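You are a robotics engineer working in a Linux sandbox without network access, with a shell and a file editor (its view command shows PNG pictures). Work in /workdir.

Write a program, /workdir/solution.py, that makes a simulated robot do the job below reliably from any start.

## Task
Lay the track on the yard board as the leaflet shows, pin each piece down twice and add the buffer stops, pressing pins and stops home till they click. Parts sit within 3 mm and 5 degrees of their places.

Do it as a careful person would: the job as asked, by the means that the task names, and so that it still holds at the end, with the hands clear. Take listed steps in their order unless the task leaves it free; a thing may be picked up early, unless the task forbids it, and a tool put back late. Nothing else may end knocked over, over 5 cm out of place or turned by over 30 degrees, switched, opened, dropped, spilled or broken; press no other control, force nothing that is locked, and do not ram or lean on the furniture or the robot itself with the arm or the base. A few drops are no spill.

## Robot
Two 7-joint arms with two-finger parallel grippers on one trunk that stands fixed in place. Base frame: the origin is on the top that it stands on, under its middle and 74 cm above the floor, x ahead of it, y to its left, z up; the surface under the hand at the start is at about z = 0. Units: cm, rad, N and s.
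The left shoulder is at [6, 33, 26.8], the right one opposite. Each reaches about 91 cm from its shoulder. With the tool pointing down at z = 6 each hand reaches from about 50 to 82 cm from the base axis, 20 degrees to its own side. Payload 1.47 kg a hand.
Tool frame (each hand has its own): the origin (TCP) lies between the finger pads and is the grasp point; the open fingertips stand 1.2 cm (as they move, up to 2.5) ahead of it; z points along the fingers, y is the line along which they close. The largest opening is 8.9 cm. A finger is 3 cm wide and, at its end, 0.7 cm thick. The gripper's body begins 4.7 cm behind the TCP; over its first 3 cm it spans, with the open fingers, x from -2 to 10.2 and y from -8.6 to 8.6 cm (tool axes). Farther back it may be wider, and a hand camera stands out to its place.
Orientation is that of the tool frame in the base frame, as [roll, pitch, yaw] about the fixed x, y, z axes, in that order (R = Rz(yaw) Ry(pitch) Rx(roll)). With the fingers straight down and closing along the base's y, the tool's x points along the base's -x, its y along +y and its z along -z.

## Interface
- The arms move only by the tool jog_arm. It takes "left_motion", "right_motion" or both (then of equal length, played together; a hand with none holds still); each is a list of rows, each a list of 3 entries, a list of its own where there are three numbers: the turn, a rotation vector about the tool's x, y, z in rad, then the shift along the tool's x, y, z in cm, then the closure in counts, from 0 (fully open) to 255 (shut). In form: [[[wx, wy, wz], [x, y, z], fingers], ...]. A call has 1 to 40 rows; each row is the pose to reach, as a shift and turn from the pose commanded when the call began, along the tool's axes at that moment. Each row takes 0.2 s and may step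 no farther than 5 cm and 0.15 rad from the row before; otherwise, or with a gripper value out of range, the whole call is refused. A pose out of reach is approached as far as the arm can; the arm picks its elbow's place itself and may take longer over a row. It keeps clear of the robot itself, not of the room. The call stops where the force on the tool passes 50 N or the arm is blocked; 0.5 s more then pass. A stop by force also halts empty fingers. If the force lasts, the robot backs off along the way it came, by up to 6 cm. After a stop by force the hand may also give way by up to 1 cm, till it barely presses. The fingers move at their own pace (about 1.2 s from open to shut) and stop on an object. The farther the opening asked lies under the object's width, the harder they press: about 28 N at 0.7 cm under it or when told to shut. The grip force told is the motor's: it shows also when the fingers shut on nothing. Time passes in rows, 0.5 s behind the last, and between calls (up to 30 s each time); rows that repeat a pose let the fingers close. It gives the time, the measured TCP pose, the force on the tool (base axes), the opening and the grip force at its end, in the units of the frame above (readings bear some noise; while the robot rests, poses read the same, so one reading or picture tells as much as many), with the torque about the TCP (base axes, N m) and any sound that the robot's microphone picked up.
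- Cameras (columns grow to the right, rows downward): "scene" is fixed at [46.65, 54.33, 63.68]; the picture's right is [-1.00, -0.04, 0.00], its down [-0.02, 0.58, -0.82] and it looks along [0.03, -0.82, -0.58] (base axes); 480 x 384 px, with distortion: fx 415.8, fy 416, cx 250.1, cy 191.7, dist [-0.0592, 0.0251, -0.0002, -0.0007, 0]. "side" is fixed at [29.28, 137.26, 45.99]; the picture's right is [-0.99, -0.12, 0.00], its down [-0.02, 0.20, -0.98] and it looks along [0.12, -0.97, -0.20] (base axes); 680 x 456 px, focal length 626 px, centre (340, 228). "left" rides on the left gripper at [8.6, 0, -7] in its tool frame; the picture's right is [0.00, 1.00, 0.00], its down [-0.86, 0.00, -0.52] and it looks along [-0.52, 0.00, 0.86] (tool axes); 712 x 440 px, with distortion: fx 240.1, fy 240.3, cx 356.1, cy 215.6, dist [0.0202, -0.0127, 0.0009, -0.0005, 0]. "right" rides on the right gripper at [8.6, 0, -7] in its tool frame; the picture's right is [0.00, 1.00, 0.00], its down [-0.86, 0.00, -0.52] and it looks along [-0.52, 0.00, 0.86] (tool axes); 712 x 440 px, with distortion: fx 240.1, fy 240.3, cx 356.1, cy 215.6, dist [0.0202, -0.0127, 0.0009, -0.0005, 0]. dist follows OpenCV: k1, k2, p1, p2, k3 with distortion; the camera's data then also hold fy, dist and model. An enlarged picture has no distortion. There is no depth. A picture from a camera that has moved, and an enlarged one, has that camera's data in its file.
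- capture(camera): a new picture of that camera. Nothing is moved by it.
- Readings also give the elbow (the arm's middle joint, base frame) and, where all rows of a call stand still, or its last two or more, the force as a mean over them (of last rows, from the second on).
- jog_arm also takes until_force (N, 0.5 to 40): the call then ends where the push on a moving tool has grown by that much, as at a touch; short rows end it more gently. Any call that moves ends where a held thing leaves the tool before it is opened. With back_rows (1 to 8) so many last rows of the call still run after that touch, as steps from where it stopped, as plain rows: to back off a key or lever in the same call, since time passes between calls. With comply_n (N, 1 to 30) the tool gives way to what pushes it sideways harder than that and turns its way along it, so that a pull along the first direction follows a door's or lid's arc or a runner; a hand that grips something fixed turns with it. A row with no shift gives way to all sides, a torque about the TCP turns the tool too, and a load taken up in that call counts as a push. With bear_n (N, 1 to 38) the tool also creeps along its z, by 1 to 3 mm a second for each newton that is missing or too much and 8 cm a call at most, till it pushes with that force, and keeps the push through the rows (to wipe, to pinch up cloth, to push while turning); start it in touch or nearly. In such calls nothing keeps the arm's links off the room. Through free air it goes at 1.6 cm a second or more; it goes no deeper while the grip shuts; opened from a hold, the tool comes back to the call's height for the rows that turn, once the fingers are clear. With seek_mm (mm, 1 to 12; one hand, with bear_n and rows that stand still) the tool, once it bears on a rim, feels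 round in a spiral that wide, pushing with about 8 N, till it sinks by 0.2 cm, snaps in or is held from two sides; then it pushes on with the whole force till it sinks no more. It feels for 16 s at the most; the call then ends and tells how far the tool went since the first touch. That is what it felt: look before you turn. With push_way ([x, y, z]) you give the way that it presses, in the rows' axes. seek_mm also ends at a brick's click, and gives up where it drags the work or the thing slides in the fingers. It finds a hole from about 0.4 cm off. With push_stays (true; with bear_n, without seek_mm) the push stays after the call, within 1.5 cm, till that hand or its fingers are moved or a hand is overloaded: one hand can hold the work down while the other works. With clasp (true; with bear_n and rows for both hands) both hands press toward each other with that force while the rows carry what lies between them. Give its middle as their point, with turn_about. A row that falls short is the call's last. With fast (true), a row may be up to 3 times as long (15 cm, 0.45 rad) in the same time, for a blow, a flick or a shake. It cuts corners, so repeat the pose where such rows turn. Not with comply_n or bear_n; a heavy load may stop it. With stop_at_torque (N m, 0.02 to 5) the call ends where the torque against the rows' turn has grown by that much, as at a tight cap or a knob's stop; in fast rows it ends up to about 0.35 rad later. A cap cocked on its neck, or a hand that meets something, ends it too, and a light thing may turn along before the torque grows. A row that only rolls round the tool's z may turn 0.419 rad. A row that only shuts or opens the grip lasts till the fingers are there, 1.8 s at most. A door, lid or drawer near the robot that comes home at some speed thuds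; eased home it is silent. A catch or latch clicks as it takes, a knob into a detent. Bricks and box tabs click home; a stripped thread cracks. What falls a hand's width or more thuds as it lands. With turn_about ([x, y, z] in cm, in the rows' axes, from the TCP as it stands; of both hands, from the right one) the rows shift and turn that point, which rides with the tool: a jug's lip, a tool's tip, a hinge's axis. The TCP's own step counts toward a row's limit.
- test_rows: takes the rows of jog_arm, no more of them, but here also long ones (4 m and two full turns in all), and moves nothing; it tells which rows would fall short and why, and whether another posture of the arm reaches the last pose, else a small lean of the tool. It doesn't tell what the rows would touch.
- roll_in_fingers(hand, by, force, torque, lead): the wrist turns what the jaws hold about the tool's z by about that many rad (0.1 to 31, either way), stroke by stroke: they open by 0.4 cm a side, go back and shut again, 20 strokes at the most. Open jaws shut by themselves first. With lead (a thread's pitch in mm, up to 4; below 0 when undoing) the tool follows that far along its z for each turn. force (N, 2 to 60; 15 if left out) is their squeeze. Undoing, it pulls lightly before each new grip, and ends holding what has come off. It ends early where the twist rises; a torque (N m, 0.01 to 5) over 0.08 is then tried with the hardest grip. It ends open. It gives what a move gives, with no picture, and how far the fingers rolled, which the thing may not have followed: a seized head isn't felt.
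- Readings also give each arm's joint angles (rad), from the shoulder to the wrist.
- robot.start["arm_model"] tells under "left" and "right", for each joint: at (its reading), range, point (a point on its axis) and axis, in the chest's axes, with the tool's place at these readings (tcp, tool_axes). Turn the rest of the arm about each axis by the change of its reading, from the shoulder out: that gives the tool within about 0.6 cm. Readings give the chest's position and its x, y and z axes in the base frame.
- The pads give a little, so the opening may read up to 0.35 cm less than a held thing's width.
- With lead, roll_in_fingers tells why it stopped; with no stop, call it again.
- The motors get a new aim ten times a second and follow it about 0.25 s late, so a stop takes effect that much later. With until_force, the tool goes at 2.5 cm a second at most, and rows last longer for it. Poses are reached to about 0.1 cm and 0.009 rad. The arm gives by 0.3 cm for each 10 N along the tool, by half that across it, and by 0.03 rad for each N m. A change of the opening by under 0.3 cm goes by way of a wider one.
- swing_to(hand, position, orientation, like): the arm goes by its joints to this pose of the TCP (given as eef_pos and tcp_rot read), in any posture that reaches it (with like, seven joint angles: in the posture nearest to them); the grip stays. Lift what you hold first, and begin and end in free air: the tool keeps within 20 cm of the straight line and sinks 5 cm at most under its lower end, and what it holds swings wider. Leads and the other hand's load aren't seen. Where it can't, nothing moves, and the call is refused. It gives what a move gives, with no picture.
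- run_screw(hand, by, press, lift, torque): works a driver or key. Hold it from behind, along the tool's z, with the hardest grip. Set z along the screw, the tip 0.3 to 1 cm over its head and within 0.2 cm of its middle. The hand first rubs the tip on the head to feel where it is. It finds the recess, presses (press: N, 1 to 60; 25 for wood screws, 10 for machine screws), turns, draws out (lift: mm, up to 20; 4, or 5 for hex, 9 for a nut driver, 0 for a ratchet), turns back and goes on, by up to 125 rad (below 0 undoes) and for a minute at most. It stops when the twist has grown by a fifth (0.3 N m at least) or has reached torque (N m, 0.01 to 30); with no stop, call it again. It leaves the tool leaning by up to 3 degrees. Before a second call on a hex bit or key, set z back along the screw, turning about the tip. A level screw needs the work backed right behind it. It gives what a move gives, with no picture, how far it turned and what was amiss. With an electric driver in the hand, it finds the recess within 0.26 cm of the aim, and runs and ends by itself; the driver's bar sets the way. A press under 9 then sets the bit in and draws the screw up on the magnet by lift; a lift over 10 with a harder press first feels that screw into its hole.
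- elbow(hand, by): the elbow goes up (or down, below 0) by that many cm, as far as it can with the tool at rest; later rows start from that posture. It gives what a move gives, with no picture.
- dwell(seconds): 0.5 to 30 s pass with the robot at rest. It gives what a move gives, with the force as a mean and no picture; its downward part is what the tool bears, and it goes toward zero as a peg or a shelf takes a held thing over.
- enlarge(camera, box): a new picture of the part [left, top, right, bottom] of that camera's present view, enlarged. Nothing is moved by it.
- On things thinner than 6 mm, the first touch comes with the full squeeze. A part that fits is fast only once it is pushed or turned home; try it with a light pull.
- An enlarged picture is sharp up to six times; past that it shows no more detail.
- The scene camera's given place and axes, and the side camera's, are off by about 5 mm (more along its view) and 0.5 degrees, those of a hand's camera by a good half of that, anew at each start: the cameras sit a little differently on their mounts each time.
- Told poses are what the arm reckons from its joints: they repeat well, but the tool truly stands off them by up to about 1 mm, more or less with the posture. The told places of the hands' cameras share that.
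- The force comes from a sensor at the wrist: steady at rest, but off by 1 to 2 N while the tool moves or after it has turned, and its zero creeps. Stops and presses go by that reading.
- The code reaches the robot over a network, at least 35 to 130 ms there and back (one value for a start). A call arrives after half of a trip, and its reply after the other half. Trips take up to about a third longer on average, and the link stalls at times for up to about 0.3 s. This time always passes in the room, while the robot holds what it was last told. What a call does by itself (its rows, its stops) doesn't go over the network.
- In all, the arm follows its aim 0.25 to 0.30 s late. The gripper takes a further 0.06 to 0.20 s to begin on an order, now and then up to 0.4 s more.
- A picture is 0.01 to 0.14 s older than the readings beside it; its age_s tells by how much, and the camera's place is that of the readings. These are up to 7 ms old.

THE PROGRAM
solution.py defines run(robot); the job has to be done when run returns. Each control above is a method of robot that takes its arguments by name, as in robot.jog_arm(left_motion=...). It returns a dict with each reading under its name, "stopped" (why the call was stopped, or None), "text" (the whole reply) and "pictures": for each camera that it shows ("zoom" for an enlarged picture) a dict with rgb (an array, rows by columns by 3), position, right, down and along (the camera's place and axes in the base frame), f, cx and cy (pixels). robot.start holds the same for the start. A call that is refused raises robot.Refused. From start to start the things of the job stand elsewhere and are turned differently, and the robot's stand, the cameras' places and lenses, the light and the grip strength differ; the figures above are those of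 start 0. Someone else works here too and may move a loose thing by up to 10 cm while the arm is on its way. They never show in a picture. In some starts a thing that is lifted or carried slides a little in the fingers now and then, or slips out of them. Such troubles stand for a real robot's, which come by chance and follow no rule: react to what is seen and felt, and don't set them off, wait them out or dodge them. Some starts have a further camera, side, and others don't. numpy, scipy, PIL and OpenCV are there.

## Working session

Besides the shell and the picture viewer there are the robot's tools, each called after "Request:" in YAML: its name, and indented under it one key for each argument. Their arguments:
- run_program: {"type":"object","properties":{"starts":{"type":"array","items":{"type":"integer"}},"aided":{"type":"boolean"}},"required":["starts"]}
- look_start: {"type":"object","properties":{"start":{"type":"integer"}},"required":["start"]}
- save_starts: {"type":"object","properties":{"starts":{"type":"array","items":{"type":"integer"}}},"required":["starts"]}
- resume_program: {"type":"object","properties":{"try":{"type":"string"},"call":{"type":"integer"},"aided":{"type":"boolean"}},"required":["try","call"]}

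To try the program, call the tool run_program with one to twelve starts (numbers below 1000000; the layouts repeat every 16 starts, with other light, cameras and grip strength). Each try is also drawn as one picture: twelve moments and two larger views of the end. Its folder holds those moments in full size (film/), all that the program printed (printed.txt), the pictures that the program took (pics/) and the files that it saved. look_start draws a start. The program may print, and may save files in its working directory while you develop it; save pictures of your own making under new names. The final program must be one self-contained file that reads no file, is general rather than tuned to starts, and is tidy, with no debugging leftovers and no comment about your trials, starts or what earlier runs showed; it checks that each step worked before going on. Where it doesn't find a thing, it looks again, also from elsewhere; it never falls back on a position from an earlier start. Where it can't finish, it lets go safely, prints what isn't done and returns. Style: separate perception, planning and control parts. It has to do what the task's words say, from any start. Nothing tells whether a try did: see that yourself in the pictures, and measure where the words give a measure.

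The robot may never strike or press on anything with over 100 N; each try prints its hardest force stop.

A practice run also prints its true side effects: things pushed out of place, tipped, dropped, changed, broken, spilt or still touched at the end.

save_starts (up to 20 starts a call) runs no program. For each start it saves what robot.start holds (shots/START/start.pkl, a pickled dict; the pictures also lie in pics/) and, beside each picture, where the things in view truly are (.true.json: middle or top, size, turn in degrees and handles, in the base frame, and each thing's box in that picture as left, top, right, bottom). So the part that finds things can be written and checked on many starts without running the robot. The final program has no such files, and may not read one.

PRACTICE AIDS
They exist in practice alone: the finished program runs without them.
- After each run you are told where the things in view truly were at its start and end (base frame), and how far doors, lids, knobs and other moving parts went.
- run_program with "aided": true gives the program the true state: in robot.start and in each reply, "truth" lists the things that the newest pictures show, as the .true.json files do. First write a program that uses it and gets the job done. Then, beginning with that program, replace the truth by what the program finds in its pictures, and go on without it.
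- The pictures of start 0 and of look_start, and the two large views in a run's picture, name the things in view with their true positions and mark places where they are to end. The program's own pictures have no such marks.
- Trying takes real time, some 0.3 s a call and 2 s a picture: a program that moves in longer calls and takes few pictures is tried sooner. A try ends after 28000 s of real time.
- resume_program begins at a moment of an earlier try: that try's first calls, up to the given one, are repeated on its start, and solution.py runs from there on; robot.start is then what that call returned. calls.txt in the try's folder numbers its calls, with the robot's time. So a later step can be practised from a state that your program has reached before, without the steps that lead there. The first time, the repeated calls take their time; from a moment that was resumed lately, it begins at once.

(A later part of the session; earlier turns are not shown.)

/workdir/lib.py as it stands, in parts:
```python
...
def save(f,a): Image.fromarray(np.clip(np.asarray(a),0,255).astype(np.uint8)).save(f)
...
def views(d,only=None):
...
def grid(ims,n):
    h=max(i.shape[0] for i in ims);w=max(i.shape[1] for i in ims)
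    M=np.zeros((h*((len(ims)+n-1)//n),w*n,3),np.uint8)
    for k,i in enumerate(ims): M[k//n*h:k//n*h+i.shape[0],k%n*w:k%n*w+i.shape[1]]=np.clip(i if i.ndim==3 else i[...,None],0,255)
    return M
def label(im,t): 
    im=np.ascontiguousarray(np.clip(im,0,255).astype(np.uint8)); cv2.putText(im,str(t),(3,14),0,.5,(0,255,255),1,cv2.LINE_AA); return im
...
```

```bash
cd /workdir && cat src/c1_calib.py src/c2_red.py
```

```text
def finger_outlines(opening):
    """Corner points of the blocks that make up the fingers and the gripper's body, in the tool frame."""
    half, tip = opening / 2, fingertip(opening)
    blocks = [((-1.7, half - 0.03, tip - 3.9), (1.7, half + 0.8, tip + 0.05)),
              ((-1.1, half, tip - 4), (1.1, half + 1.45, tip - 1)),
              ((-1.6, half, -8), (1.6, half + 2.2, tip - 3.6)),
              ((-1.2, half + 1, -8), (1.2, half + 6.5, tip - 4.8))]
    corners = np.array([(i, j, k) for i in (0, 1) for j in (0, 1) for k in (0, 1)])
    outlines = [np.where(corners, high, low) * (1, side, 1) for low, high in blocks for side in (-1, 1)]
    return outlines + [np.where(corners, (3.3, 9, -4.5), (-3.3, -9, -8))]


def hidden_by_fingers(view, tool=None, opening=None):
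    """The pixels that a gripper covers: the camera's own, or the one given."""
    mask = np.zeros((view.height, view.width), np.uint8)
    if tool is None:
        tool, opening = view.tool, view.opening
    if tool is not None:
        for corners in finger_outlines(opening):
            cv2.fillConvexPoly(mask, cv2.convexHull(np.round(view.project(apply(tool, corners))).astype(np.int32)), 1)
    return mask.astype(bool)


def in_sight(view, points, border=6):
    pixels = view.project(points)
    covered = ndimage.maximum_filter(hidden_by_fingers(view), 2 * border + 1)
    return view.holds(pixels, border) & (sample(covered.astype(np.float32), pixels) < 0.5)


def rising_edges(image, pixels, normals, reach):
    """Along each normal, where the image rises most (in pixels from the given one), and by how much."""
    steps = np.arange(-reach - 3, reach + 3.01, 0.5)
    profile = sample(image, pixels[:, None] + steps[:, None] * normals[:, None])
    slope = ndimage.gaussian_filter1d(profile, 2.0, axis=1, order=1)
    best = 6 + slope[:, 6:-6].argmax(axis=1)
    before, peak, after = (slope[np.arange(len(best)), best + k] for k in (-1, 0, 1))
    bend = np.minimum(before - 2 * peak + after, -1e-9)
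    return steps[best] + 0.5 * np.clip(0.5 * (before - after) / bend, -1, 1), 6 * peak


def image_normals(view, points, tangents, outward, frame=None):
    """Pixels of points on edges, and the edges' outward normals in the picture."""
    pixels = view.project(points, frame)
    along = unit(view.project(points + 0.05 * tangents, frame) - pixels)
    normals = along[:, ::-1] * (1, -1)
    away = view.project(points + 0.05 * outward, frame) - pixels
    return pixels, normals * np.sign(np.sum(normals * away, axis=1, keepdims=True))


# Edges of a finger that show against the background: both ends, from the pad's face and the tip, and the way out.
FINGER_EDGES = np.array([[(-1.1, 0.005, 0.015), (0.9, 0.005, 0.015), (0, -1, 0)],
                         [(-1.565, 0.005, -0.6), (-1.565, 0.005, -2.8), (0, -1, 0)],
                         [(1.52, 0.71, -0.5), (1.52, 0.71, -1.4), (0, 1, 0)],
                         [(1.5, 0.3, -0.07), (1.5, 0.6, -0.07), (0, 0, 1)]])


def finger_edges(opening):
    """Points on those edges of both fingers, with tangents and ways out, in the tool frame."""
    parts = []
    for first, last, outward in FINGER_EDGES:
        points = np.linspace(first, last, 8) + (0, 0.5065 * opening, fingertip(opening) - 0.004 * opening)
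        part = np.array([points, np.tile(unit(last - first), (8, 1)), np.tile(outward, (8, 1))])
        parts += [part, part * (1, -1, 1)]
    return np.concatenate(parts, axis=1)


def match_fingers(view, mount, reach):
    """Points on the fingers' edges (tool frame), the pixels where they show and the normals there."""
    points, tangents, outward = finger_edges(view.opening)
    pixels, normals = image_normals(view, points, tangents, outward, mount)
    shade = np.sqrt(ndimage.gaussian_filter(view.gray, 0.7))
    offsets, rises = rising_edges(shade, pixels, normals, reach)
    good = view.holds(pixels, reach + 3) & (rises > 0.8)
    return points[good], (pixels + offsets[:, None] * normals)[good], normals[good]


def finger_misfit(views, matches, mount):
    """How far the fingers' edges show from where this mount puts them, in cm."""
    return np.concatenate([np.sum((view.project(points, mount) - pixels) * normals, axis=1) * 12 / view.focal[0]
                           for view, (points, pixels, normals) in zip(views, matches)])


MOUNT_SPREAD = np.array([0.3, 0.3, 0.3, 0.15 * DEG, 0.15 * DEG, 0.15 * DEG])


def mount_from_fingers(views, told):
    """The camera's true place on the hand, from pictures of the fingers; the first shows them nearly shut."""
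    view = views[0]
    pixels, normals = image_normals(view, *finger_edges(view.opening), told)
    shade = np.sqrt(ndimage.gaussian_filter(view.gray, 2))
    scale = view.focal[0] / 12
    shifts = np.stack(np.meshgrid(*[np.arange(-0.8, 0.8, 0.02) * scale] * 2), axis=-1).reshape(-1, 1, 2)
    contrast = sample(shade, pixels + 4 * normals + shifts) - 1.5 * sample(shade, pixels - 4 * normals + shifts)
    change = np.zeros(6)
    change[:2] = -shifts[contrast.mean(axis=1).argmax(), 0] / scale
    for reach in (14, 6, 3):
        matches = [match_fingers(view, told @ nudge(change), reach) for view in views]
        change = least_squares(lambda x: np.r_[finger_misfit(views, matches, told @ nudge(x)) / 0.02, x / MOUNT_SPREAD],
                               change, loss="cauchy" if reach < 14 else "soft_l1", f_scale=1.5).x
    misfit = np.abs(finger_misfit(views, matches, told @ nudge(change)))
    if np.sum(misfit < 0.025) < 42 * len(views):
        raise Trouble("the fingers do not show clearly")
    return told @ nudge(change)


def patch(view, image, centre, radius, cell):
    """The image as seen from straight above on the level of centre, and the cells' places."""
    steps = np.arange(-round(radius / cell), round(radius / cell) + 1) * cell
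    places = centre + np.stack([*np.meshgrid(steps, steps), np.zeros((len(steps),) * 2)], axis=-1)
    return sample(image, view.project(places)), places


def peak_place(score, places):
    """Where the score is highest, to a part of a cell, and its value there."""
    i, j = np.unravel_index(score[1:-1, 1:-1].argmax(), score[1:-1, 1:-1].shape)
    around = score[i:i + 3, j:j + 3]
    place = places[i + 1, j + 1].copy()
    for line, step in ((around[:, 1], places[1, 0] - places[0, 0]), (around[1], places[0, 1] - places[0, 0])):
        place += step * np.clip(0.5 * (line[0] - line[2]) / min(line[0] - 2 * line[1] + line[2], -1e-9), -1, 1)
    return place, float(around[1, 1])


def find_hole(view, guess, reach):
    """The small dark hole near the guess, on its level, or None."""
    cell = 0.03
    gray, places = patch(view, view.gray, guess, reach + 0.4, cell)
    gray = ndimage.gaussian_filter(gray, 0.06 / cell)
    rim = np.abs(np.hypot(*np.mgrid[-11:12, -11:12]) - 10.5) < 0.6
    darkness = 1 - gray / np.maximum(ndimage.minimum_filter(gray, footprint=rim), 1)
    darkness[norm(places - guess) > reach] = -1
    place, depth = peak_place(darkness, places)
    if depth < 0.15:
        return None
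    return peak_place(np.where(norm(places - place) < 0.15, -gray, -255), places)[0]


def redness(view):
    return view.rgb @ np.float32([1, -2, 1])


def red_mask(view):
    red, gray = (ndimage.gaussian_filter(image, 0.7) for image in (redness(view), view.gray))
    return ndimage.binary_fill_holes(ndimage.binary_opening(red > 0.42 * gray + 7))


class Outline:
    """The edge of a red patch in a view, less what borders on fingers or the picture's rim."""

    def __init__(self, view, mask, covered=None):
        self.view, self.mask = view, mask
        self.covered = hidden_by_fingers(view) if covered is None else covered
        contours = cv2.findContours(mask.astype(np.uint8), cv2.RETR_EXTERNAL, cv2.CHAIN_APPROX_NONE)[0]
        pixels = np.vstack(contours)[:, 0].astype(float)
        pixels = pixels[::1 + len(pixels) // 200]
        smooth = cv2.GaussianBlur(mask.astype(np.float32), (0, 0), 2)
        inward = unit(np.stack([sample(slope, pixels) for slope in np.gradient(smooth)[::-1]], axis=-1))
        pixels += inward * rising_edges(redness(view), pixels, inward, 2)[0][:, None]
        near_cover = cv2.dilate(self.covered.astype(np.float32), np.ones((5, 5)))
        self.pixels = pixels[view.holds(pixels, 3) & (sample(near_cover, pixels) == 0)]
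        self.area = len(rows)
        self.middle = np.array([columns.mean(), rows.mean()])

    def misfit(self, solids, frame):
        """How far each edge point lies outside the silhouette of these convex solids, in cm."""
        distance = np.full(len(self.pixels), 1e3)
        for solid in solids:
            corners = self.view.project(apply(frame, solid))
            hull = corners[cv2.convexHull(corners.astype(np.float32), returnPoints=False)[:, 0]]
            normals = unit(np.roll(hull, -1, axis=0) - hull)[:, ::-1] * (1, -1)
            distance = np.minimum(distance, (self.pixels @ normals.T - np.sum(hull * normals, axis=1)).max(axis=1))
        return distance / self.view.scale(frame[:3, 3])

    def noise(self, frame):
        return 0.008 + 0.45 / self.view.scale(frame[:3, 3])

    def overlap(self, solids, frame):
        """The shares of the silhouette that are red and of the patch that lies in the silhouette."""
        shape = silhouette(self.view, solids, frame)
        both = np.sum(shape & self.mask)
        return both / max(np.sum(shape & (self.mask | ~self.covered)), 1), both / self.area


def silhouette(view, solids, frame):
    mask = np.zeros((view.height, view.width), np.uint8)
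    for solid in solids:
        corners = view.project(apply(frame, solid))
        corners -= 0.5 * unit(corners - corners.mean(axis=0))
        cv2.fillConvexPoly(mask, cv2.convexHull(np.round(16 * corners).astype(np.int32)), 1, shift=4)
    return mask.astype(bool)


def red_patches(view, level=1.0, covered=None):
    """Outlines of the red patches that are big enough to be a pin's head or a stop's beam near that level."""
    count, labels, stats, middles = cv2.connectedComponentsWithStats(red_mask(view).astype(np.uint8))
    return [Outline(view, labels == k, covered) for k in range(1, count)
            if stats[k, cv2.CC_STAT_AREA] > max(12, 0.3 * view.scale(view.on_level(middles[k], level)) ** 2)]


def fit_pin(outlines, guess, prior=lambda pin: [], rounds=25):
    """The pin's pose that explains the outlines best, and the cost of that fit."""
    def placed(x):
        return guess @ nudge(np.r_[x, 0])

    def misfit(x):
        pin = placed(x)
        edges = np.concatenate([outline.misfit(HEAD_SOLIDS, pin) / outline.noise(guess) for outline in outlines])
        return np.r_[tempered(edges), prior(pin)]

    fit = least_squares(misfit, np.zeros(5), diff_step=None, max_nfev=rounds, ftol=1e-3, x_scale=0.3)
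    return placed(fit.x), fit.cost


def tempered(errors):
    """Errors scaled down so that the far-off ones count little in a sum of squares."""
    return np.sign(errors) * np.sqrt(2 * np.log1p(errors ** 2 / 2))


def needle_contrast(view, pin):
    """How strongly a thin line shows where this pin's needle would be."""
    centre, axis = pin[:3, 3], pin[:3, 2]
    across = unit(np.cross(axis, centre - view.eye))
    lengths, offsets = np.linspace(HEAD_HALF + 0.1, NEEDLE_END - 0.25, 30), np.arange(-10, 11) * 0.02
    pixels = view.project(centre + lengths[:, None, None] * axis + offsets[:, None] * across)
    strip = np.log(sample(view.gray, pixels) + 15).reshape(5, 6, -1).mean(axis=1)
    left, right = strip[:, 5:-5] - strip[:, :-10], strip[:, 5:-5] - strip[:, 10:]
    ridge = np.where(left * right > 0, np.minimum(np.abs(left), np.abs(right)), 0)
    return float(np.median(ridge, axis=0).max())


def flipped(pin):
    return pin @ turn(np.pi * EX)
```

```bash
cd /workdir && cat src/d0_kin.py src/d1_plan.py src/e0_hand.py
```

```text
class ArmModel:
    """Forward and inverse kinematics of one arm, for many postures at once."""

    def __init__(self, start, side):
        model = start["arm_model"][side]
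        chest = pose(start["chest position"], np.array(start["chest axes"]).T)
        self.side = side
        self.zero = np.array(model["at"])
        self.low, self.high = np.array(model["range"]).T
        self.points = apply(chest, model["point"])
        self.axes = unit(np.array(model["axis"]) @ chest[:3, :3].T)
        tool_axes = Rotation.from_euler("xyz", start[side + "_tcp_rot"]).as_matrix()
        self.tool = pose(start[side + "_eef_pos"], tool_axes)
        self.skews = np.array([np.cross(np.eye(3), axis) for axis in self.axes])
        self.shoulder = self.points[0]

    def forward(self, postures):
        """Tool poses, and each joint's point and axis, for an array of postures."""
        change = np.atleast_2d(postures) - self.zero
        count = len(change)
        R, t = np.tile(np.eye(3), (count, 1, 1)), np.zeros((count, 3))
        points, axes = np.empty((count, 7, 3)), np.empty((count, 7, 3))
        for j, skew in enumerate(self.skews):
            points[:, j] = R @ self.points[j] + t
            axes[:, j] = R @ self.axes[j]
            angle = change[:, j, None, None]
            R = R @ (np.eye(3) + np.sin(angle) * skew + (1 - np.cos(angle)) * (skew @ skew))
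            t = points[:, j] - R @ self.points[j]
        tools = np.tile(np.eye(4), (count, 1, 1))
        tools[:, :3, :3] = R @ self.tool[:3, :3]
        tools[:, :3, 3] = R @ self.tool[:3, 3] + t
        return tools, points, axes

    def jacobian(self, postures):
        """Tool poses and Jacobians; lengths count in units of 30 cm so that they weigh like angles."""
        tools, points, axes = self.forward(postures)
        linear = np.cross(axes, tools[:, None, :3, 3] - points) / 30
        return tools, np.concatenate([linear, axes], axis=2).transpose(0, 2, 1)

    def solve(self, targets, seeds, rounds=40):
        """Postures for the target poses, each found from its seed, and which of them get there."""
        q = np.array(seeds, float)
        targets = np.broadcast_to(targets, (len(q), 4, 4))
        busy = np.arange(len(q))
        for _ in range(rounds):
            tools, J = self.jacobian(q[busy])
            error = np.hstack([(targets[busy, :3, 3] - tools[:, :3, 3]) / 30,
                               rotvec(targets[busy, :3, :3] @ tools[:, :3, :3].transpose(0, 2, 1))])
            far = norm(error) > 1e-3
            busy, J, error = busy[far], J[far], error[far]
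            if not len(busy):
                break
            Jt = J.transpose(0, 2, 1)
            step = (Jt @ np.linalg.solve(J @ Jt + 0.002 * np.eye(6), error[..., None]))[..., 0]
            step *= np.minimum(1, 0.5 / np.maximum(np.abs(step).max(axis=1, keepdims=True), 1e-9))
            moved = q[busy] + step
            moved[:, 6] = (moved[:, 6] + np.pi) % (2 * np.pi) - np.pi
            moved[:, :6] = np.clip(moved[:, :6], self.low[:6], self.high[:6])
            q[busy] = moved
        reached = self.margin(q) >= 0
        reached[busy] = False
        return q, reached

    def seeds(self, target):
        """Postures from which to search: elbow upright or leaning either way, wrist plain or turned."""
        wrist = backed(target, 24)[:3, 3]
        sense = np.sign(self.axes[0][2])
        facing = bearing(np.cross(self.axes[1], EZ))
        swivel = self.zero[0] + sense * (bearing(wrist - self.shoulder) - facing)
        swivel = (swivel + np.pi) % (2 * np.pi) - np.pi
        return np.array([[swivel - lean, -0.2, lean, 2.0, twist, 1.3, 0.0]
                         for lean in (0.0, -0.7, 0.7) for twist in (0.0, -1.3, 1.3)])

    def margin(self, postures):
        return np.minimum(postures - self.low, self.high - postures).min(axis=-1)

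    def dexterity(self, postures):
        return np.linalg.svd(self.jacobian(postures)[1], compute_uv=False)[:, -1]


def hand_spheres(opening):
    """Coarse spheres (x, y, z, radius) round a hand and its camera, in the tool frame."""
    half = opening / 2
    spheres = [(8.8, 0, -7.3, 2.4), (6.8, 0, -11, 1.2), (4.5, 0, -15, 1.2), (-5.4, 0, -10.5, 2.6),
               (-5.4, 0, -13, 2.6), (0, 0, -17, 4.6), (0, 0, -21, 4.6)]
    for side in (-1, 1):
        spheres += [(0, side * (half + 0.4), 0.5, 2.0), (0, side * (half + 1), -2.0, 2.0),
                    (0, side * (3.5 + 0.7 * half), -5.5, 2.2), (0, side * 2.4, -8, 3.8), (0, side * 2.2, -12.5, 4.2)]
    return np.array(spheres)


def arm_spheres(model, postures, opening):
    """Centres and radii of spheres round the upper arm, forearm, wrist and hand."""
    tools, points, axes = model.forward(postures)
    shoulder, upper, elbow, wrist = (points[:, j] for j in (1, 2, 3, 4))
    along = axes[:, 4] * np.sign(np.sum(axes[:, 4] * (wrist - elbow), axis=1, keepdims=True))
    forward = tools[:, :3, 2]
    hub = points[:, 6] + forward * np.sum((wrist - points[:, 6]) * forward, axis=1, keepdims=True)
    links = [(0.55 * shoulder + 0.45 * upper, 6.5), (0.25 * shoulder + 0.75 * upper, 6.5), (upper, 5.5),
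             (elbow, 9.0), (wrist - 26 * along, 6.0), (wrist - 19 * along, 5.0), (wrist - 13 * along, 5.0),
             (wrist - 7 * along, 6.0), (wrist, 7.5), (hub, 5.0)]
    hand = hand_spheres(opening)
    centres = hand[:, :3] @ tools[:, :3, :3].transpose(0, 2, 1) + tools[:, None, :3, 3]
    return (np.concatenate([np.stack([centre for centre, _ in links], axis=1), centres], axis=1),
            np.concatenate([[radius for _, radius in links], hand[:, 3]]))


LINK_SPHERES = 10
ROBOT_STAND = [Box(pose(), (-5, -5, 0), (5, 5, 9)), Box(pose(), (-11, -3.5, 8.5), (8.2, 3.5, 12)),
               Box(pose((0, 0, 11), rot(-20 * DEG * EY)), (-2.5, -2.5, 0), (2.5, 2.5, 80))]


def room_behind(bench):
    """The leaflet and the wall; bench is the board's frame with y pointing toward the leaflet."""
    leaflet = bench @ pose((0, 10.5, 0), rot(-30 * DEG * EX))
    return [Box(leaflet, (-42, 0, 0), (42, 1, 31)), Box(bench, (-200, 49, 0), (200, 90, 200))]


class Planner:
    """Chooses postures for one arm, and ways between them that keep clear of the room and the other arm."""

    def __init__(self, model):
        self.model = model
        self.room = list(ROBOT_STAND)
        self.columns = [model.shoulder, model.shoulder * (1, -1, 1)]

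    def clearance(self, postures, opening, other=None, floor=None):
        """The least gap for each posture. other: the other arm's spheres; floor: the level to stay above."""
        centres, radii = arm_spheres(self.model, postures, opening)
        gaps = distance_to(self.room, centres) - radii
        gaps[:, :LINK_SPHERES] = np.minimum(gaps, centres[..., 2] - radii - 6)[:, :LINK_SPHERES] - 1
        if floor is not None:
            gaps = np.minimum(gaps, centres[..., 2] - radii - floor)
        for column, first in zip(self.columns, (7, 0)):
            offset = centres - column
            offset[..., 2] = np.maximum(offset[..., 2], 0)
            girth = np.interp(centres[..., 2], (12, 20), (6.5, 9.5))
            gaps[:, first:] = np.minimum(gaps, norm(offset) - girth - radii)[:, first:]
        least = gaps.min(axis=1)
        own = norm(centres[:, :7, None] - centres[:, None, LINK_SPHERES:]) - radii[:7, None] - radii[LINK_SPHERES:]
        least = np.minimum(least, own.min(axis=(1, 2)) + 1)
        if other is not None:
            apart = norm(centres[:, :, None] - other[0]) - radii[:, None] - other[1]
            least = np.minimum(least, apart.min(axis=(1, 2)))
        return least

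    def options(self, chains, current, opening):
        """Ways to run through chains of tool poses: (cost, chain's number, first posture), the best first."""
        seeds = [np.vstack([self.model.seeds(chain[0]), current]) for chain in chains]
        number = np.repeat(np.arange(len(chains)), len(seeds[0]))
        q, first, cost = np.vstack(seeds), None, np.zeros(len(number))
        chains = np.array(chains)
        for step in range(chains.shape[1]):
            q, good = self.model.solve(chains[number, step], q)
            first = q if first is None else first
            good &= (self.model.margin(q) > 0.1) & (np.abs(q - first).max(axis=1) < 2.2)
            q, first, number, cost = q[good], first[good], number[good], cost[good]
            if not len(q):
                return []
            gap, dexterity = self.clearance(q, opening), self.model.dexterity(q)
            strain = (8 * np.maximum(0, 0.4 - self.model.margin(q)) + 0.5 * np.maximum(0, 3 - gap)
                      + 30 * np.maximum(0, 0.2 - dexterity) + 0.8 * np.abs(q[:, 2]) + 0.3 * np.abs(q[:, 4]))
            good = (gap > 0.3) & (dexterity > 0.07)
            q, first, number, cost = q[good], first[good], number[good], np.maximum(cost, strain)[good]
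            if not len(q):
                return []
        cost = cost + 0.2 * np.abs(first - current).max(axis=1)
        return [(cost[k], number[k], first[k]) for k in np.argsort(cost)]

    def route(self, start, goal, opening, other, floor):
        """Postures to swing through, one after the other, or None if no clear way is found."""
        ends = np.array([start, goal])
        end_gaps = np.minimum(self.clearance(ends, opening, other, floor) - 0.3, 1.0)

        def is_clear(stops):
            legs = [np.linspace(a, b, 3 + int(np.abs(a - b).max() / 0.1)) for a, b in zip(stops, stops[1:])]
            path = np.vstack(legs)
            tools = self.model.forward(path)[0]
            away = [norm(tools[:, :3, 3] - end[:3, 3]) for end in (tools[0], tools[-1])]
            wanted = np.minimum(1.0, np.minimum(end_gaps[0] + 0.1 * away[0], end_gaps[1] + 0.1 * away[1]))
            return all(map(self.can_swing, legs)) and np.all(self.clearance(path, opening, other, floor) >= wanted)

        if is_clear(ends):
            return [goal]
        for shares in ([0.5], [0.0], [1.0], [0.25, 0.75], [0.0, 1.0], [0.0, 0.5, 1.0]):
            seeds = np.array([start + share * (goal - start) for share in shares])
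            tools = self.model.forward(seeds)[0]
            for lift, draw in ((0, 0), (5, 0), (10, 0), (8, 0.4), (18, 0), (16, 0.5), (10, 1), (22, 1)):
                targets = tools.copy()
                roomy = self.model.shoulder * (1, 0.7, 0) + (38, 0, 0)
                targets[:, :2, 3] += draw * (roomy - tools[:, :3, 3])[:, :2]
                targets[:, 2, 3] += lift
                vias, good = self.model.solve(targets, seeds)
                if good.all() and is_clear(np.vstack([start, vias, goal])):
                    return list(vias) + [goal]
        return None

    def can_swing(self, leg):
        """Whether the tool keeps near enough to the straight line for a swing to be accepted."""
        places = self.model.forward(leg)[0][:, :3, 3]
        line = np.linspace(places[0], places[-1], len(places))
        return norm(places - line).max() < 16 and places[:, 2].min() > line[:, 2].min() - 3.5


# ======================================================================================
# Control
# ======================================================================================

class Link:
    """The line to the robot, which keeps the newest readings."""

    def __init__(self, robot):
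        self.robot = robot
        self.readings = dict(robot.start)

    def call(self, name, **arguments):
        try:
            reply = getattr(self.robot, name)(**arguments)
        except self.robot.Refused as refusal:
            raise Trouble(f"{name} was refused: {refusal}") from None
        self.readings.update(reply)
        return reply


class Hand:
    """One arm with its gripper and its camera."""

    def __init__(self, link, side):
        start = link.robot.start
        self.link, self.side, self.other = link, side, None
        self.planner = Planner(ArmModel(start, side))
        self.lens = View(start["pictures"][side])
        self.mount = inv(self.tool) @ self.lens.frame
        self.aim = self.tool
        self.asked_opening = self.opening

    def reading(self, name):
        return np.array(self.link.readings[f"{self.side}_{name}"], float)

    @property
    def tool(self):
        return pose(self.reading("eef_pos"), Rotation.from_euler("xyz", self.reading("tcp_rot")).as_matrix())

    @property
    def posture(self):
        return self.reading("joint angles")

    @property
    def opening(self):
        return float(self.reading("grip_width"))

    @property
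    def force(self):
        return self.reading("force")

    def spheres(self):
        centres, radii = arm_spheres(self.planner.model, self.posture, self.opening)
        return centres[0], radii

    def look(self, point=None, radius=None):
        """A picture: the whole view, or enlarged to show that radius round a point."""
        if point is None:
            picture = self.link.call("capture", camera=self.side)["pictures"][self.side]
        else:
            lens = self.lens
            lens.frame = self.tool @ self.mount
            size = np.array([lens.width, lens.height])
            half = size * np.clip(radius * lens.scale(point) / lens.height, 1 / 12, 0.49)
            middle = np.clip(lens.project(point), half, size - half)
            box = [int(round(edge)) for edge in (*(middle - half), *(middle + half))]
            picture = self.link.call("enlarge", camera=self.side, box=box)["pictures"]["zoom"]
        return View(picture, self.tool, self.mount, self.opening)

    def move(self, *targets, step=3.0, wait=0, **options):
        """Go through the poses in straight lines, step cm a row, and stand still for wait more rows."""
        counts = int(round(255 * np.clip(1 - self.asked_opening / FULL_OPENING, 0, 1)))
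        rows, last = [], self.aim
        for target in targets or [self.aim]:
            length, angle = pose_gap(last, target)
            count = int(max(1, np.ceil(length / step), np.ceil(angle / 0.12)))
            change = inv(last) @ target
            for share in np.arange(1, count + 1) / count:
                row = inv(self.aim) @ last @ pose(share * change[:3, 3], rot(share * rotvec(change[:3, :3])))
                rows.append([rotvec(row[:3, :3]).tolist(), row[:3, 3].tolist(), counts])
            last = target
        reply = self.link.call("jog_arm", **{self.side + "_motion": rows + rows[-1:] * wait}, **options)
        fell_short = "out of reach" in reply["text"]
        self.aim = self.tool if reply["stopped"] or fell_short or "bear_n" in options else last
        if fell_short or (reply["stopped"] and not options):
            raise Trouble(f"the {self.side} hand did not get there: {reply['stopped'] or 'out of reach'}")
        return reply

    def grip(self, opening):
        self.asked_opening = opening
        self.move(wait=1)
        return self.opening

    def settle(self, target, tolerance=0.04, tries=3):
        """Go to a pose, and take out what the joints' play leaves over."""
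        self.move(target)
        for _ in range(tries):
            error = target[:3, 3] - self.tool[:3, 3]
            if norm(error) < tolerance:
                break
            self.move(pose(0.8 * error) @ self.aim)

    def choose(self, chains, costs=None):
        """The number of the chain of poses that suits the arm best."""
        options = self.planner.options(chains, self.posture, self.opening)
        if not options:
            raise Trouble(f"the {self.side} arm has no posture for that")
        costs = np.zeros(len(chains)) if costs is None else costs
        return sorted(options, key=lambda option: option[0] + costs[option[1]])

    def travel(self, chains, costs=None, floor=TRAVEL_FLOOR):
        """Swing to the first pose of the best of these chains of poses, and return that chain's number."""
        options = self.choose(chains, costs)
        for may_ask_room in (True, False):
            for _, number, goal in options[:2 if may_ask_room else 12]:
                other = self.other.spheres()
                if self.planner.clearance(goal, self.opening, other)[0] < 0.3:
                    continue
                route = self.planner.route(self.posture, goal, self.opening, other, floor)
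                if route:
                    for posture in route:
                        self.swing(posture)
                    return number
            if may_ask_room and not self.making_room:
                self.other.make_room()
        raise Trouble(f"the {self.side} arm finds no clear way")

    making_room = False

    def make_room(self):
        """Go to this arm's own side, out of the other one's way."""
        place = self.planner.model.shoulder * (1, 1, 0) + ((32, 0, 20) if self.side == "left" else (46, -6, 20))
        self.making_room = True
        try:
            self.travel([[pose(place, pointing_down(yaw))] for yaw in np.arange(8) * 45 * DEG])
        finally:
            self.making_room = False

    def swing(self, posture):
        target = self.planner.model.forward(posture)[0][0]
        reply = self.link.call("swing_to", hand=self.side, position=target[:3, 3].tolist(), like=posture.tolist(),
                               orientation=Rotation.from_matrix(target[:3, :3]).as_euler("xyz").tolist())
        self.aim = self.tool if reply["stopped"] else target
        if reply["stopped"]:
            raise Trouble(f"the {self.side} arm's swing ended early: {reply['stopped']}")
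```

```bash
cd /workdir && cat exp/dbg.py exp/e4.py lib.py tr.py exp/pf.py
```

```text
import time,pickle
np.set_printoptions(precision=2,suppress=True,linewidth=250)
LOG=open('log.txt','w')
def log(*a): print(*a,file=LOG,flush=True)
_call=Link.call
NCALL=[0]
def _c(self,name,**k):
    NCALL[0]+=1; t=time.time()
    try: r=_call(self,name,**k)
    except Trouble as e: log('#',NCALL[0],'REFUSED',e); raise
    h=k.get('hand') or k.get('camera') or ('left' if 'left_motion' in k else 'right')
    if name in('capture','enlarge'):
        p=r['pictures']['zoom' if name=='enlarge' else h]
        R=self.readings
        pickle.dump(dict(cam=h,pic={a:b for a,b in p.items() if a!='rgb'},sig=int(np.asarray(p['rgb'],np.int64).sum()),read={a:b for a,b in R.items() if a.startswith(('left_','right_'))},truth=r.get('truth')),open('v%04d.pkl'%NCALL[0],'wb'))
        log('#',NCALL[0],name,h,k.get('box',''))
    elif name!='test_rows':
        log('#',NCALL[0],name[:5],h[0],'t',r['time'],r[h+'_eef_pos'],'F',r[h+'_force'],'w',r[h+'_grip_width'],r[h+'_grip_force'],{a:b for a,b in k.items() if a in('until_force','bear_n','seek_mm','comply_n')} or '',r['stopped'] or '',[l for l in r['text'].split('\n') if not l.startswith(('left_','right_','time','chest','stopped','hardest','stops so')) and 'joints allow' not in l] or '')
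    return r
Link.call=_c
def mkhands(robot):
    link=Link(robot); L,R=Hand(link,'left'),Hand(link,'right'); L.other=R; R.other=L
    return link,L,R
def viewpose(h,c,dist,yaw,tilt=31.2,up=.3):
    R=pointing_down(yaw*DEG,tilt*DEG); A=R@h.mount[:3,:3]
    return pose(np.array(c)-dist*unit(A@[0,-up,1])-R@h.mount[:3,3],R)
def run(robot):
    link,L,R=mkhands(robot)
    t=[t for t in robot.start['truth'] if t['name']=='yard board'][0]
    B=flat_pose(*t['centre'][:2],0,135*DEG)
    for h in (L,R): h.planner.room+=room_behind(B)
    def fing(h):
        for w in (2.0,8.9):
            h.grip(w); h.look(apply(h.tool,[0,0,1.5]),1.8+w*.35)
    def shot(h,c,dist,opts,radius,up=.38):
        try: h.travel([[viewpose(h,c,dist,yaw,tilt,up)] for yaw,tilt,_ in opts],[o[2] for o in opts])
        except Trouble as e: log('skip',c,e); return
        h.look(c,radius)
    L.make_room()
    opts=[(y+dy,10+dt,abs(dy)/20+abs(dt)/15) for y in (45,225) for dy in (0,-20,20,-40,40) for dt in (0,-15,15)]
    for u in (-30,-5,20,42):
        shot(R,apply(B,[u,-12,1]),36,opts,19.5)
    for u,y in ((14,135),(-13,-45)):
        shot(R,apply(B,[u,0,2]),30,[(y+dy,10,abs(dy)/20) for dy in (0,-30,30,60,-60)],15)
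    fing(R)
    P=[np.array(t['centre']) for t in robot.start['truth'] if t['name']=='push pin']
    first=True
    for p in sorted(P,key=lambda p:-norm(p[:2]-[6,33])):
        h=L if norm(p[:2]-[6,33])<66 else R
        shot(h,p,21,[(y,t,abs(t)/10) for y in range(0,360,45) for t in(0,15,-15)],4,.2)
        if h is L and first: fing(L); first=False
import glob,pickle,os,sys,time,json
from PIL import Image
for _f in sorted(glob.glob('/workdir/src/*.py')): exec(compile(open(_f).read(),_f,'exec'))
np.set_printoptions(precision=3,suppress=True,linewidth=200)
def save(f,a): Image.fromarray(np.clip(np.asarray(a),0,255).astype(np.uint8)).save(f)
def start(i): return pickle.load(open(f'shots/{i}/start.pkl','rb'))
def toolof(r,h): return pose(r[h+'_eef_pos'],Rotation.from_euler('xyz',r[h+'_tcp_rot']).as_matrix())
def views(d,only=None):
    ix=f'{d}/index.json'
    if not os.path.exists(ix): json.dump({str(int(np.array(Image.open(f).convert('RGB'),np.int64).sum())):f for f in glob.glob(d+'/pics/*.png')},open(ix,'w'))
    sig=json.load(open(ix)); out={}
    for f in sorted(glob.glob(d+'/v*.pkl')):
        n=int(f[-8:-4])
        if only is not None and n not in only: continue
        r=pickle.load(open(f,'rb'))
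        if str(r['sig']) not in sig: continue
        r['pic']['rgb']=np.array(Image.open(sig[str(r['sig'])]).convert('RGB')); v=View(r['pic']); v.told=v.frame; v.cam=r['cam']; v.truth=r['truth']; v.read=r['read']; v.n=n
        if v.cam in('left','right'): v.tool=toolof(r['read'],v.cam); v.opening=r['read'][v.cam+'_grip_width']
        if r.get('mount') is not None: v.frame=v.tool@r['mount']
        elif (d,v.cam) in MOUNTS: v.frame=v.tool@MOUNTS[d,v.cam]
        out[n]=v
    return out
def ortho(v,F,x0,x1,y0,y1,z,res):
    X,Y=np.meshgrid(np.arange(x0,x1,res),np.arange(y1,y0,-res)); m=v.project(apply(F,np.stack([X,Y,X*0+z],-1))).astype(np.float32)
    return cv2.remap(v.rgb,m[...,0],m[...,1],cv2.INTER_LINEAR)
def grid(ims,n):
    h=max(i.shape[0] for i in ims);w=max(i.shape[1] for i in ims)
    M=np.zeros((h*((len(ims)+n-1)//n),w*n,3),np.uint8)
    for k,i in enumerate(ims): M[k//n*h:k//n*h+i.shape[0],k%n*w:k%n*w+i.shape[1]]=np.clip(i if i.ndim==3 else i[...,None],0,255)
    return M
def label(im,t): 
    im=np.ascontiguousarray(np.clip(im,0,255).astype(np.uint8)); cv2.putText(im,str(t),(3,14),0,.5,(0,255,255),1,cv2.LINE_AA); return im
MOUNTS=pickle.load(open('/workdir/exp/mounts.pkl','rb')) if os.path.exists('/workdir/exp/mounts.pkl') else {}
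NOM=pose([8.6,0,-7],Rotation.from_matrix(np.array([[0,1,0],[-.8556,0,-.5177],[-.5177,0,.8556]]).T).as_matrix())
def runs(p): return sorted(glob.glob('runs/%s_*'%p),key=lambda s:int(s.split('start')[1]))
def trueboard(d):
    import tr
    t=[t for t in tr.truth(int(d.split('start')[1])%16) if t['name']=='yard board'][0]; return flat_pose(*t['centre'][:2],0,t['yaw']*DEG)
import json,glob,pickle,sys
def truth(i):
    d={}
    for f in glob.glob(f'shots/{i}/pics/*.true.json'):
        for t in json.load(open(f))['things']:
            t.pop('box',None)
            d[(t['name'],tuple(t.get('centre',t.get('top',[]))))]=t
    return [d[k] for k in sorted(d)]
if __name__=='__main__':
  for i in map(int,sys.argv[1:]):
    s=pickle.load(open(f'shots/{i}/start.pkl','rb'))
    print('==',i,s['left_eef_pos'],s['right_eef_pos'],s['left_tcp_rot'],s['right_tcp_rot'],s['chest position'],list(s['pictures']),s['pictures']['scene']['position'])
    for t in truth(i):
        if t['name']=='push pin': continue
        print('  ',t['name'][-14:],t['centre'],t['size'],t['yaw'],t['tilt'],{k:v for k,v in t.items() if k not in('name','centre','size','yaw','tilt','foot_top_z')})
    print('   pins',[(*t['centre'],t['tilt']) for t in truth(i) if t['name']=='push pin'])
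from lib import *
import lib,tr
R=[]
for d in runs('008'):
    T=[t for t in tr.truth(int(d.split('start')[1])) if t['name']=='push pin']
    for v in list(views(d).values())[8:]:
        if not(v.focal[0]>1050 and v.opening>8): continue
        t=min(T,key=lambda t:norm(v.project(np.array(t['centre']))-[356,220])); c=np.array(t['centre'])
        O=red_patches(v)
        if not O or t['tilt']!=90: continue
        o=min(O,key=lambda o:norm(o.middle-[356,220])); p=v.on_level(o.middle,c[2]); a=unit(c-p)
        t0=time.time(); P,cost=fit_pin([o],pin_pose(p,a)); Q,c2=fit_pin([o],flipped(P))
        R.append((d[14:],v.n,o,P,c,cost/len(o.pixels),c2/len(o.pixels),needle_contrast(v,P),needle_contrast(v,Q),time.time()-t0))
good=[r for r in R if r[5]<.8][::2]
def setm(s):
    lib.HEAD_SOLIDS[:]=[turned_solid(p) for p in [[(-s[0],s[1]),(-s[2],s[9]),(-s[3],s[9]),(-s[4],s[5])],[(-.7,s[5]),(.7,s[5])],[(s[6],s[5]),(s[7],s[10]),(s[8],s[10]),(s[0],s[11])]]]
s=np.array([.85,.54,.8,.55,.45,.45,.5,.67,.8,.6,.6,.54]); s0=s.copy(); PP=[r[3] for r in good]
for it in range(4):
    PP=[fit_pin([r[2]],P,lambda p:[(p[2,3]-r[4][2])/.01,p[2,2]/.01])[0] for r,P in zip(good,PP)]
    def f(s): setm(s); return np.r_[tempered(np.concatenate([r[2].misfit(lib.HEAD_SOLIDS,P) for r,P in zip(good,PP)])/.015),(s-s0)/.03]
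    r=least_squares(f,s,max_nfev=8); s=r.x; setm(s); print(s,r.cost/len(r.fun))
E=[]
for r in R:
    o=r[2]; P,c1=fit_pin([o],r[3]); Q,c2=fit_pin([o],flipped(P)); n=len(o.pixels)
    e=np.r_[apply(P,[0,0,.75])-r[4],P[2,2]/DEG,c1/n,c2/n,needle_contrast(o.view,P),needle_contrast(o.view,Q),r[-1]]; E.append(e)
    if c2<c1*1.3 or e[6]<e[7]+.03 or c1/n>.6 or abs(e[2])>.3: print(r[:2],e)
E=np.array(E); print(np.percentile(E,[5,25,50,75,95],axis=0))
```

View /workdir/start0/pics/000_scene.png

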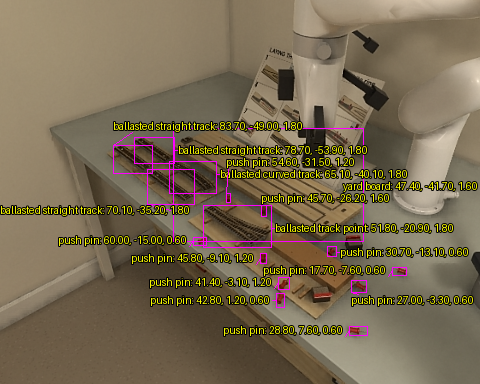

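```bash
cd /workdir && python3 tr.py 12 && ls runs/007_start12 runs/007_start12/pics | head -60 && python3 - <<'E'
from lib import *
V=list(views('runs/008_start5').values())
save('v/a.png',grid([label(v.rgb,v.n) for v in V[:6]],2))
E
```

```text
== 12 [38.75, -5.77, 32.69] [42.49, -51.31, 28.79] [-3.141, 0.0, -3.14] [3.141, 0.0, -3.14] [-0.0, -0.02, 26.79] ['scene', 'right', 'left', 'side'] [132.54 -23.4   69.49]
   d curved track [67.4, -38.4, 1.8] [17.7, 4.1, 1.1] 131.0 0 {}
   straight track [72.7, -33.8, 1.8] [16.7, 3.3, 1.1] 131.0 0 {}
   straight track [80.2, -53.1, 1.8] [16.7, 3.3, 1.1] 131.0 0 {}
   straight track [85.4, -48.5, 1.8] [16.7, 3.3, 1.1] 131.0 0 {}
   ed track point [51.8, -20.9, 1.8] [17.2, 6.5, 1.1] 135.0 0 {}
   yard board [47.4, -41.7, 1.6] [57.0, 16.0, 3.2] 135.0 0 {}
   pins [(21.1, -4.6, 0.6, 90), (24.7, 6.1, 0.6, 90), (30.2, -4.3, 2.5, 0), (36.6, -13.9, 2.5, 0), (39.1, -0.5, 1.5, 90), (39.9, -3.4, 1.2, 90), (45.7, 0.1, 0.6, 90), (47.6, -2.1, 0.6, 90), (48.3, -24.7, 1.2, 90), (49.5, -28.1, 1.2, 90)]
runs/007_start12:
calls.txt
film
film.png
index.json
log.txt
pics
printed.txt
solution.py
v0003.pkl
v0005.pkl
v0007.pkl
v0010.pkl
v0012.pkl
v0015.pkl
v0017.pkl
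v0019.pkl
v0021.pkl
v0023.pkl
v0025.pkl
v0027.pkl
v0029.pkl
v0031.pkl
v0033.pkl
v0035.pkl
v0037.pkl
v0039.pkl
v0041.pkl
v0044.pkl
v0046.pkl
v0048.pkl
v0050.pkl
v0052.pkl
v0054.pkl
v0056.pkl
v0058.pkl
v0060.pkl
v0063.pkl
v0064.pkl
v0066.pkl
v0067.pkl
v0069.pkl
v0070.pkl
v0072.pkl
v0073.pkl

runs/007_start12/pics:
000_left.json
000_left.png
000_right.json
000_right.png
000_scene.json
000_scene.png
000_side.json
000_side.png
003_zoom.json
003_zoom.png
006_zoom.json
006_zoom.png
008_zoom.json
```

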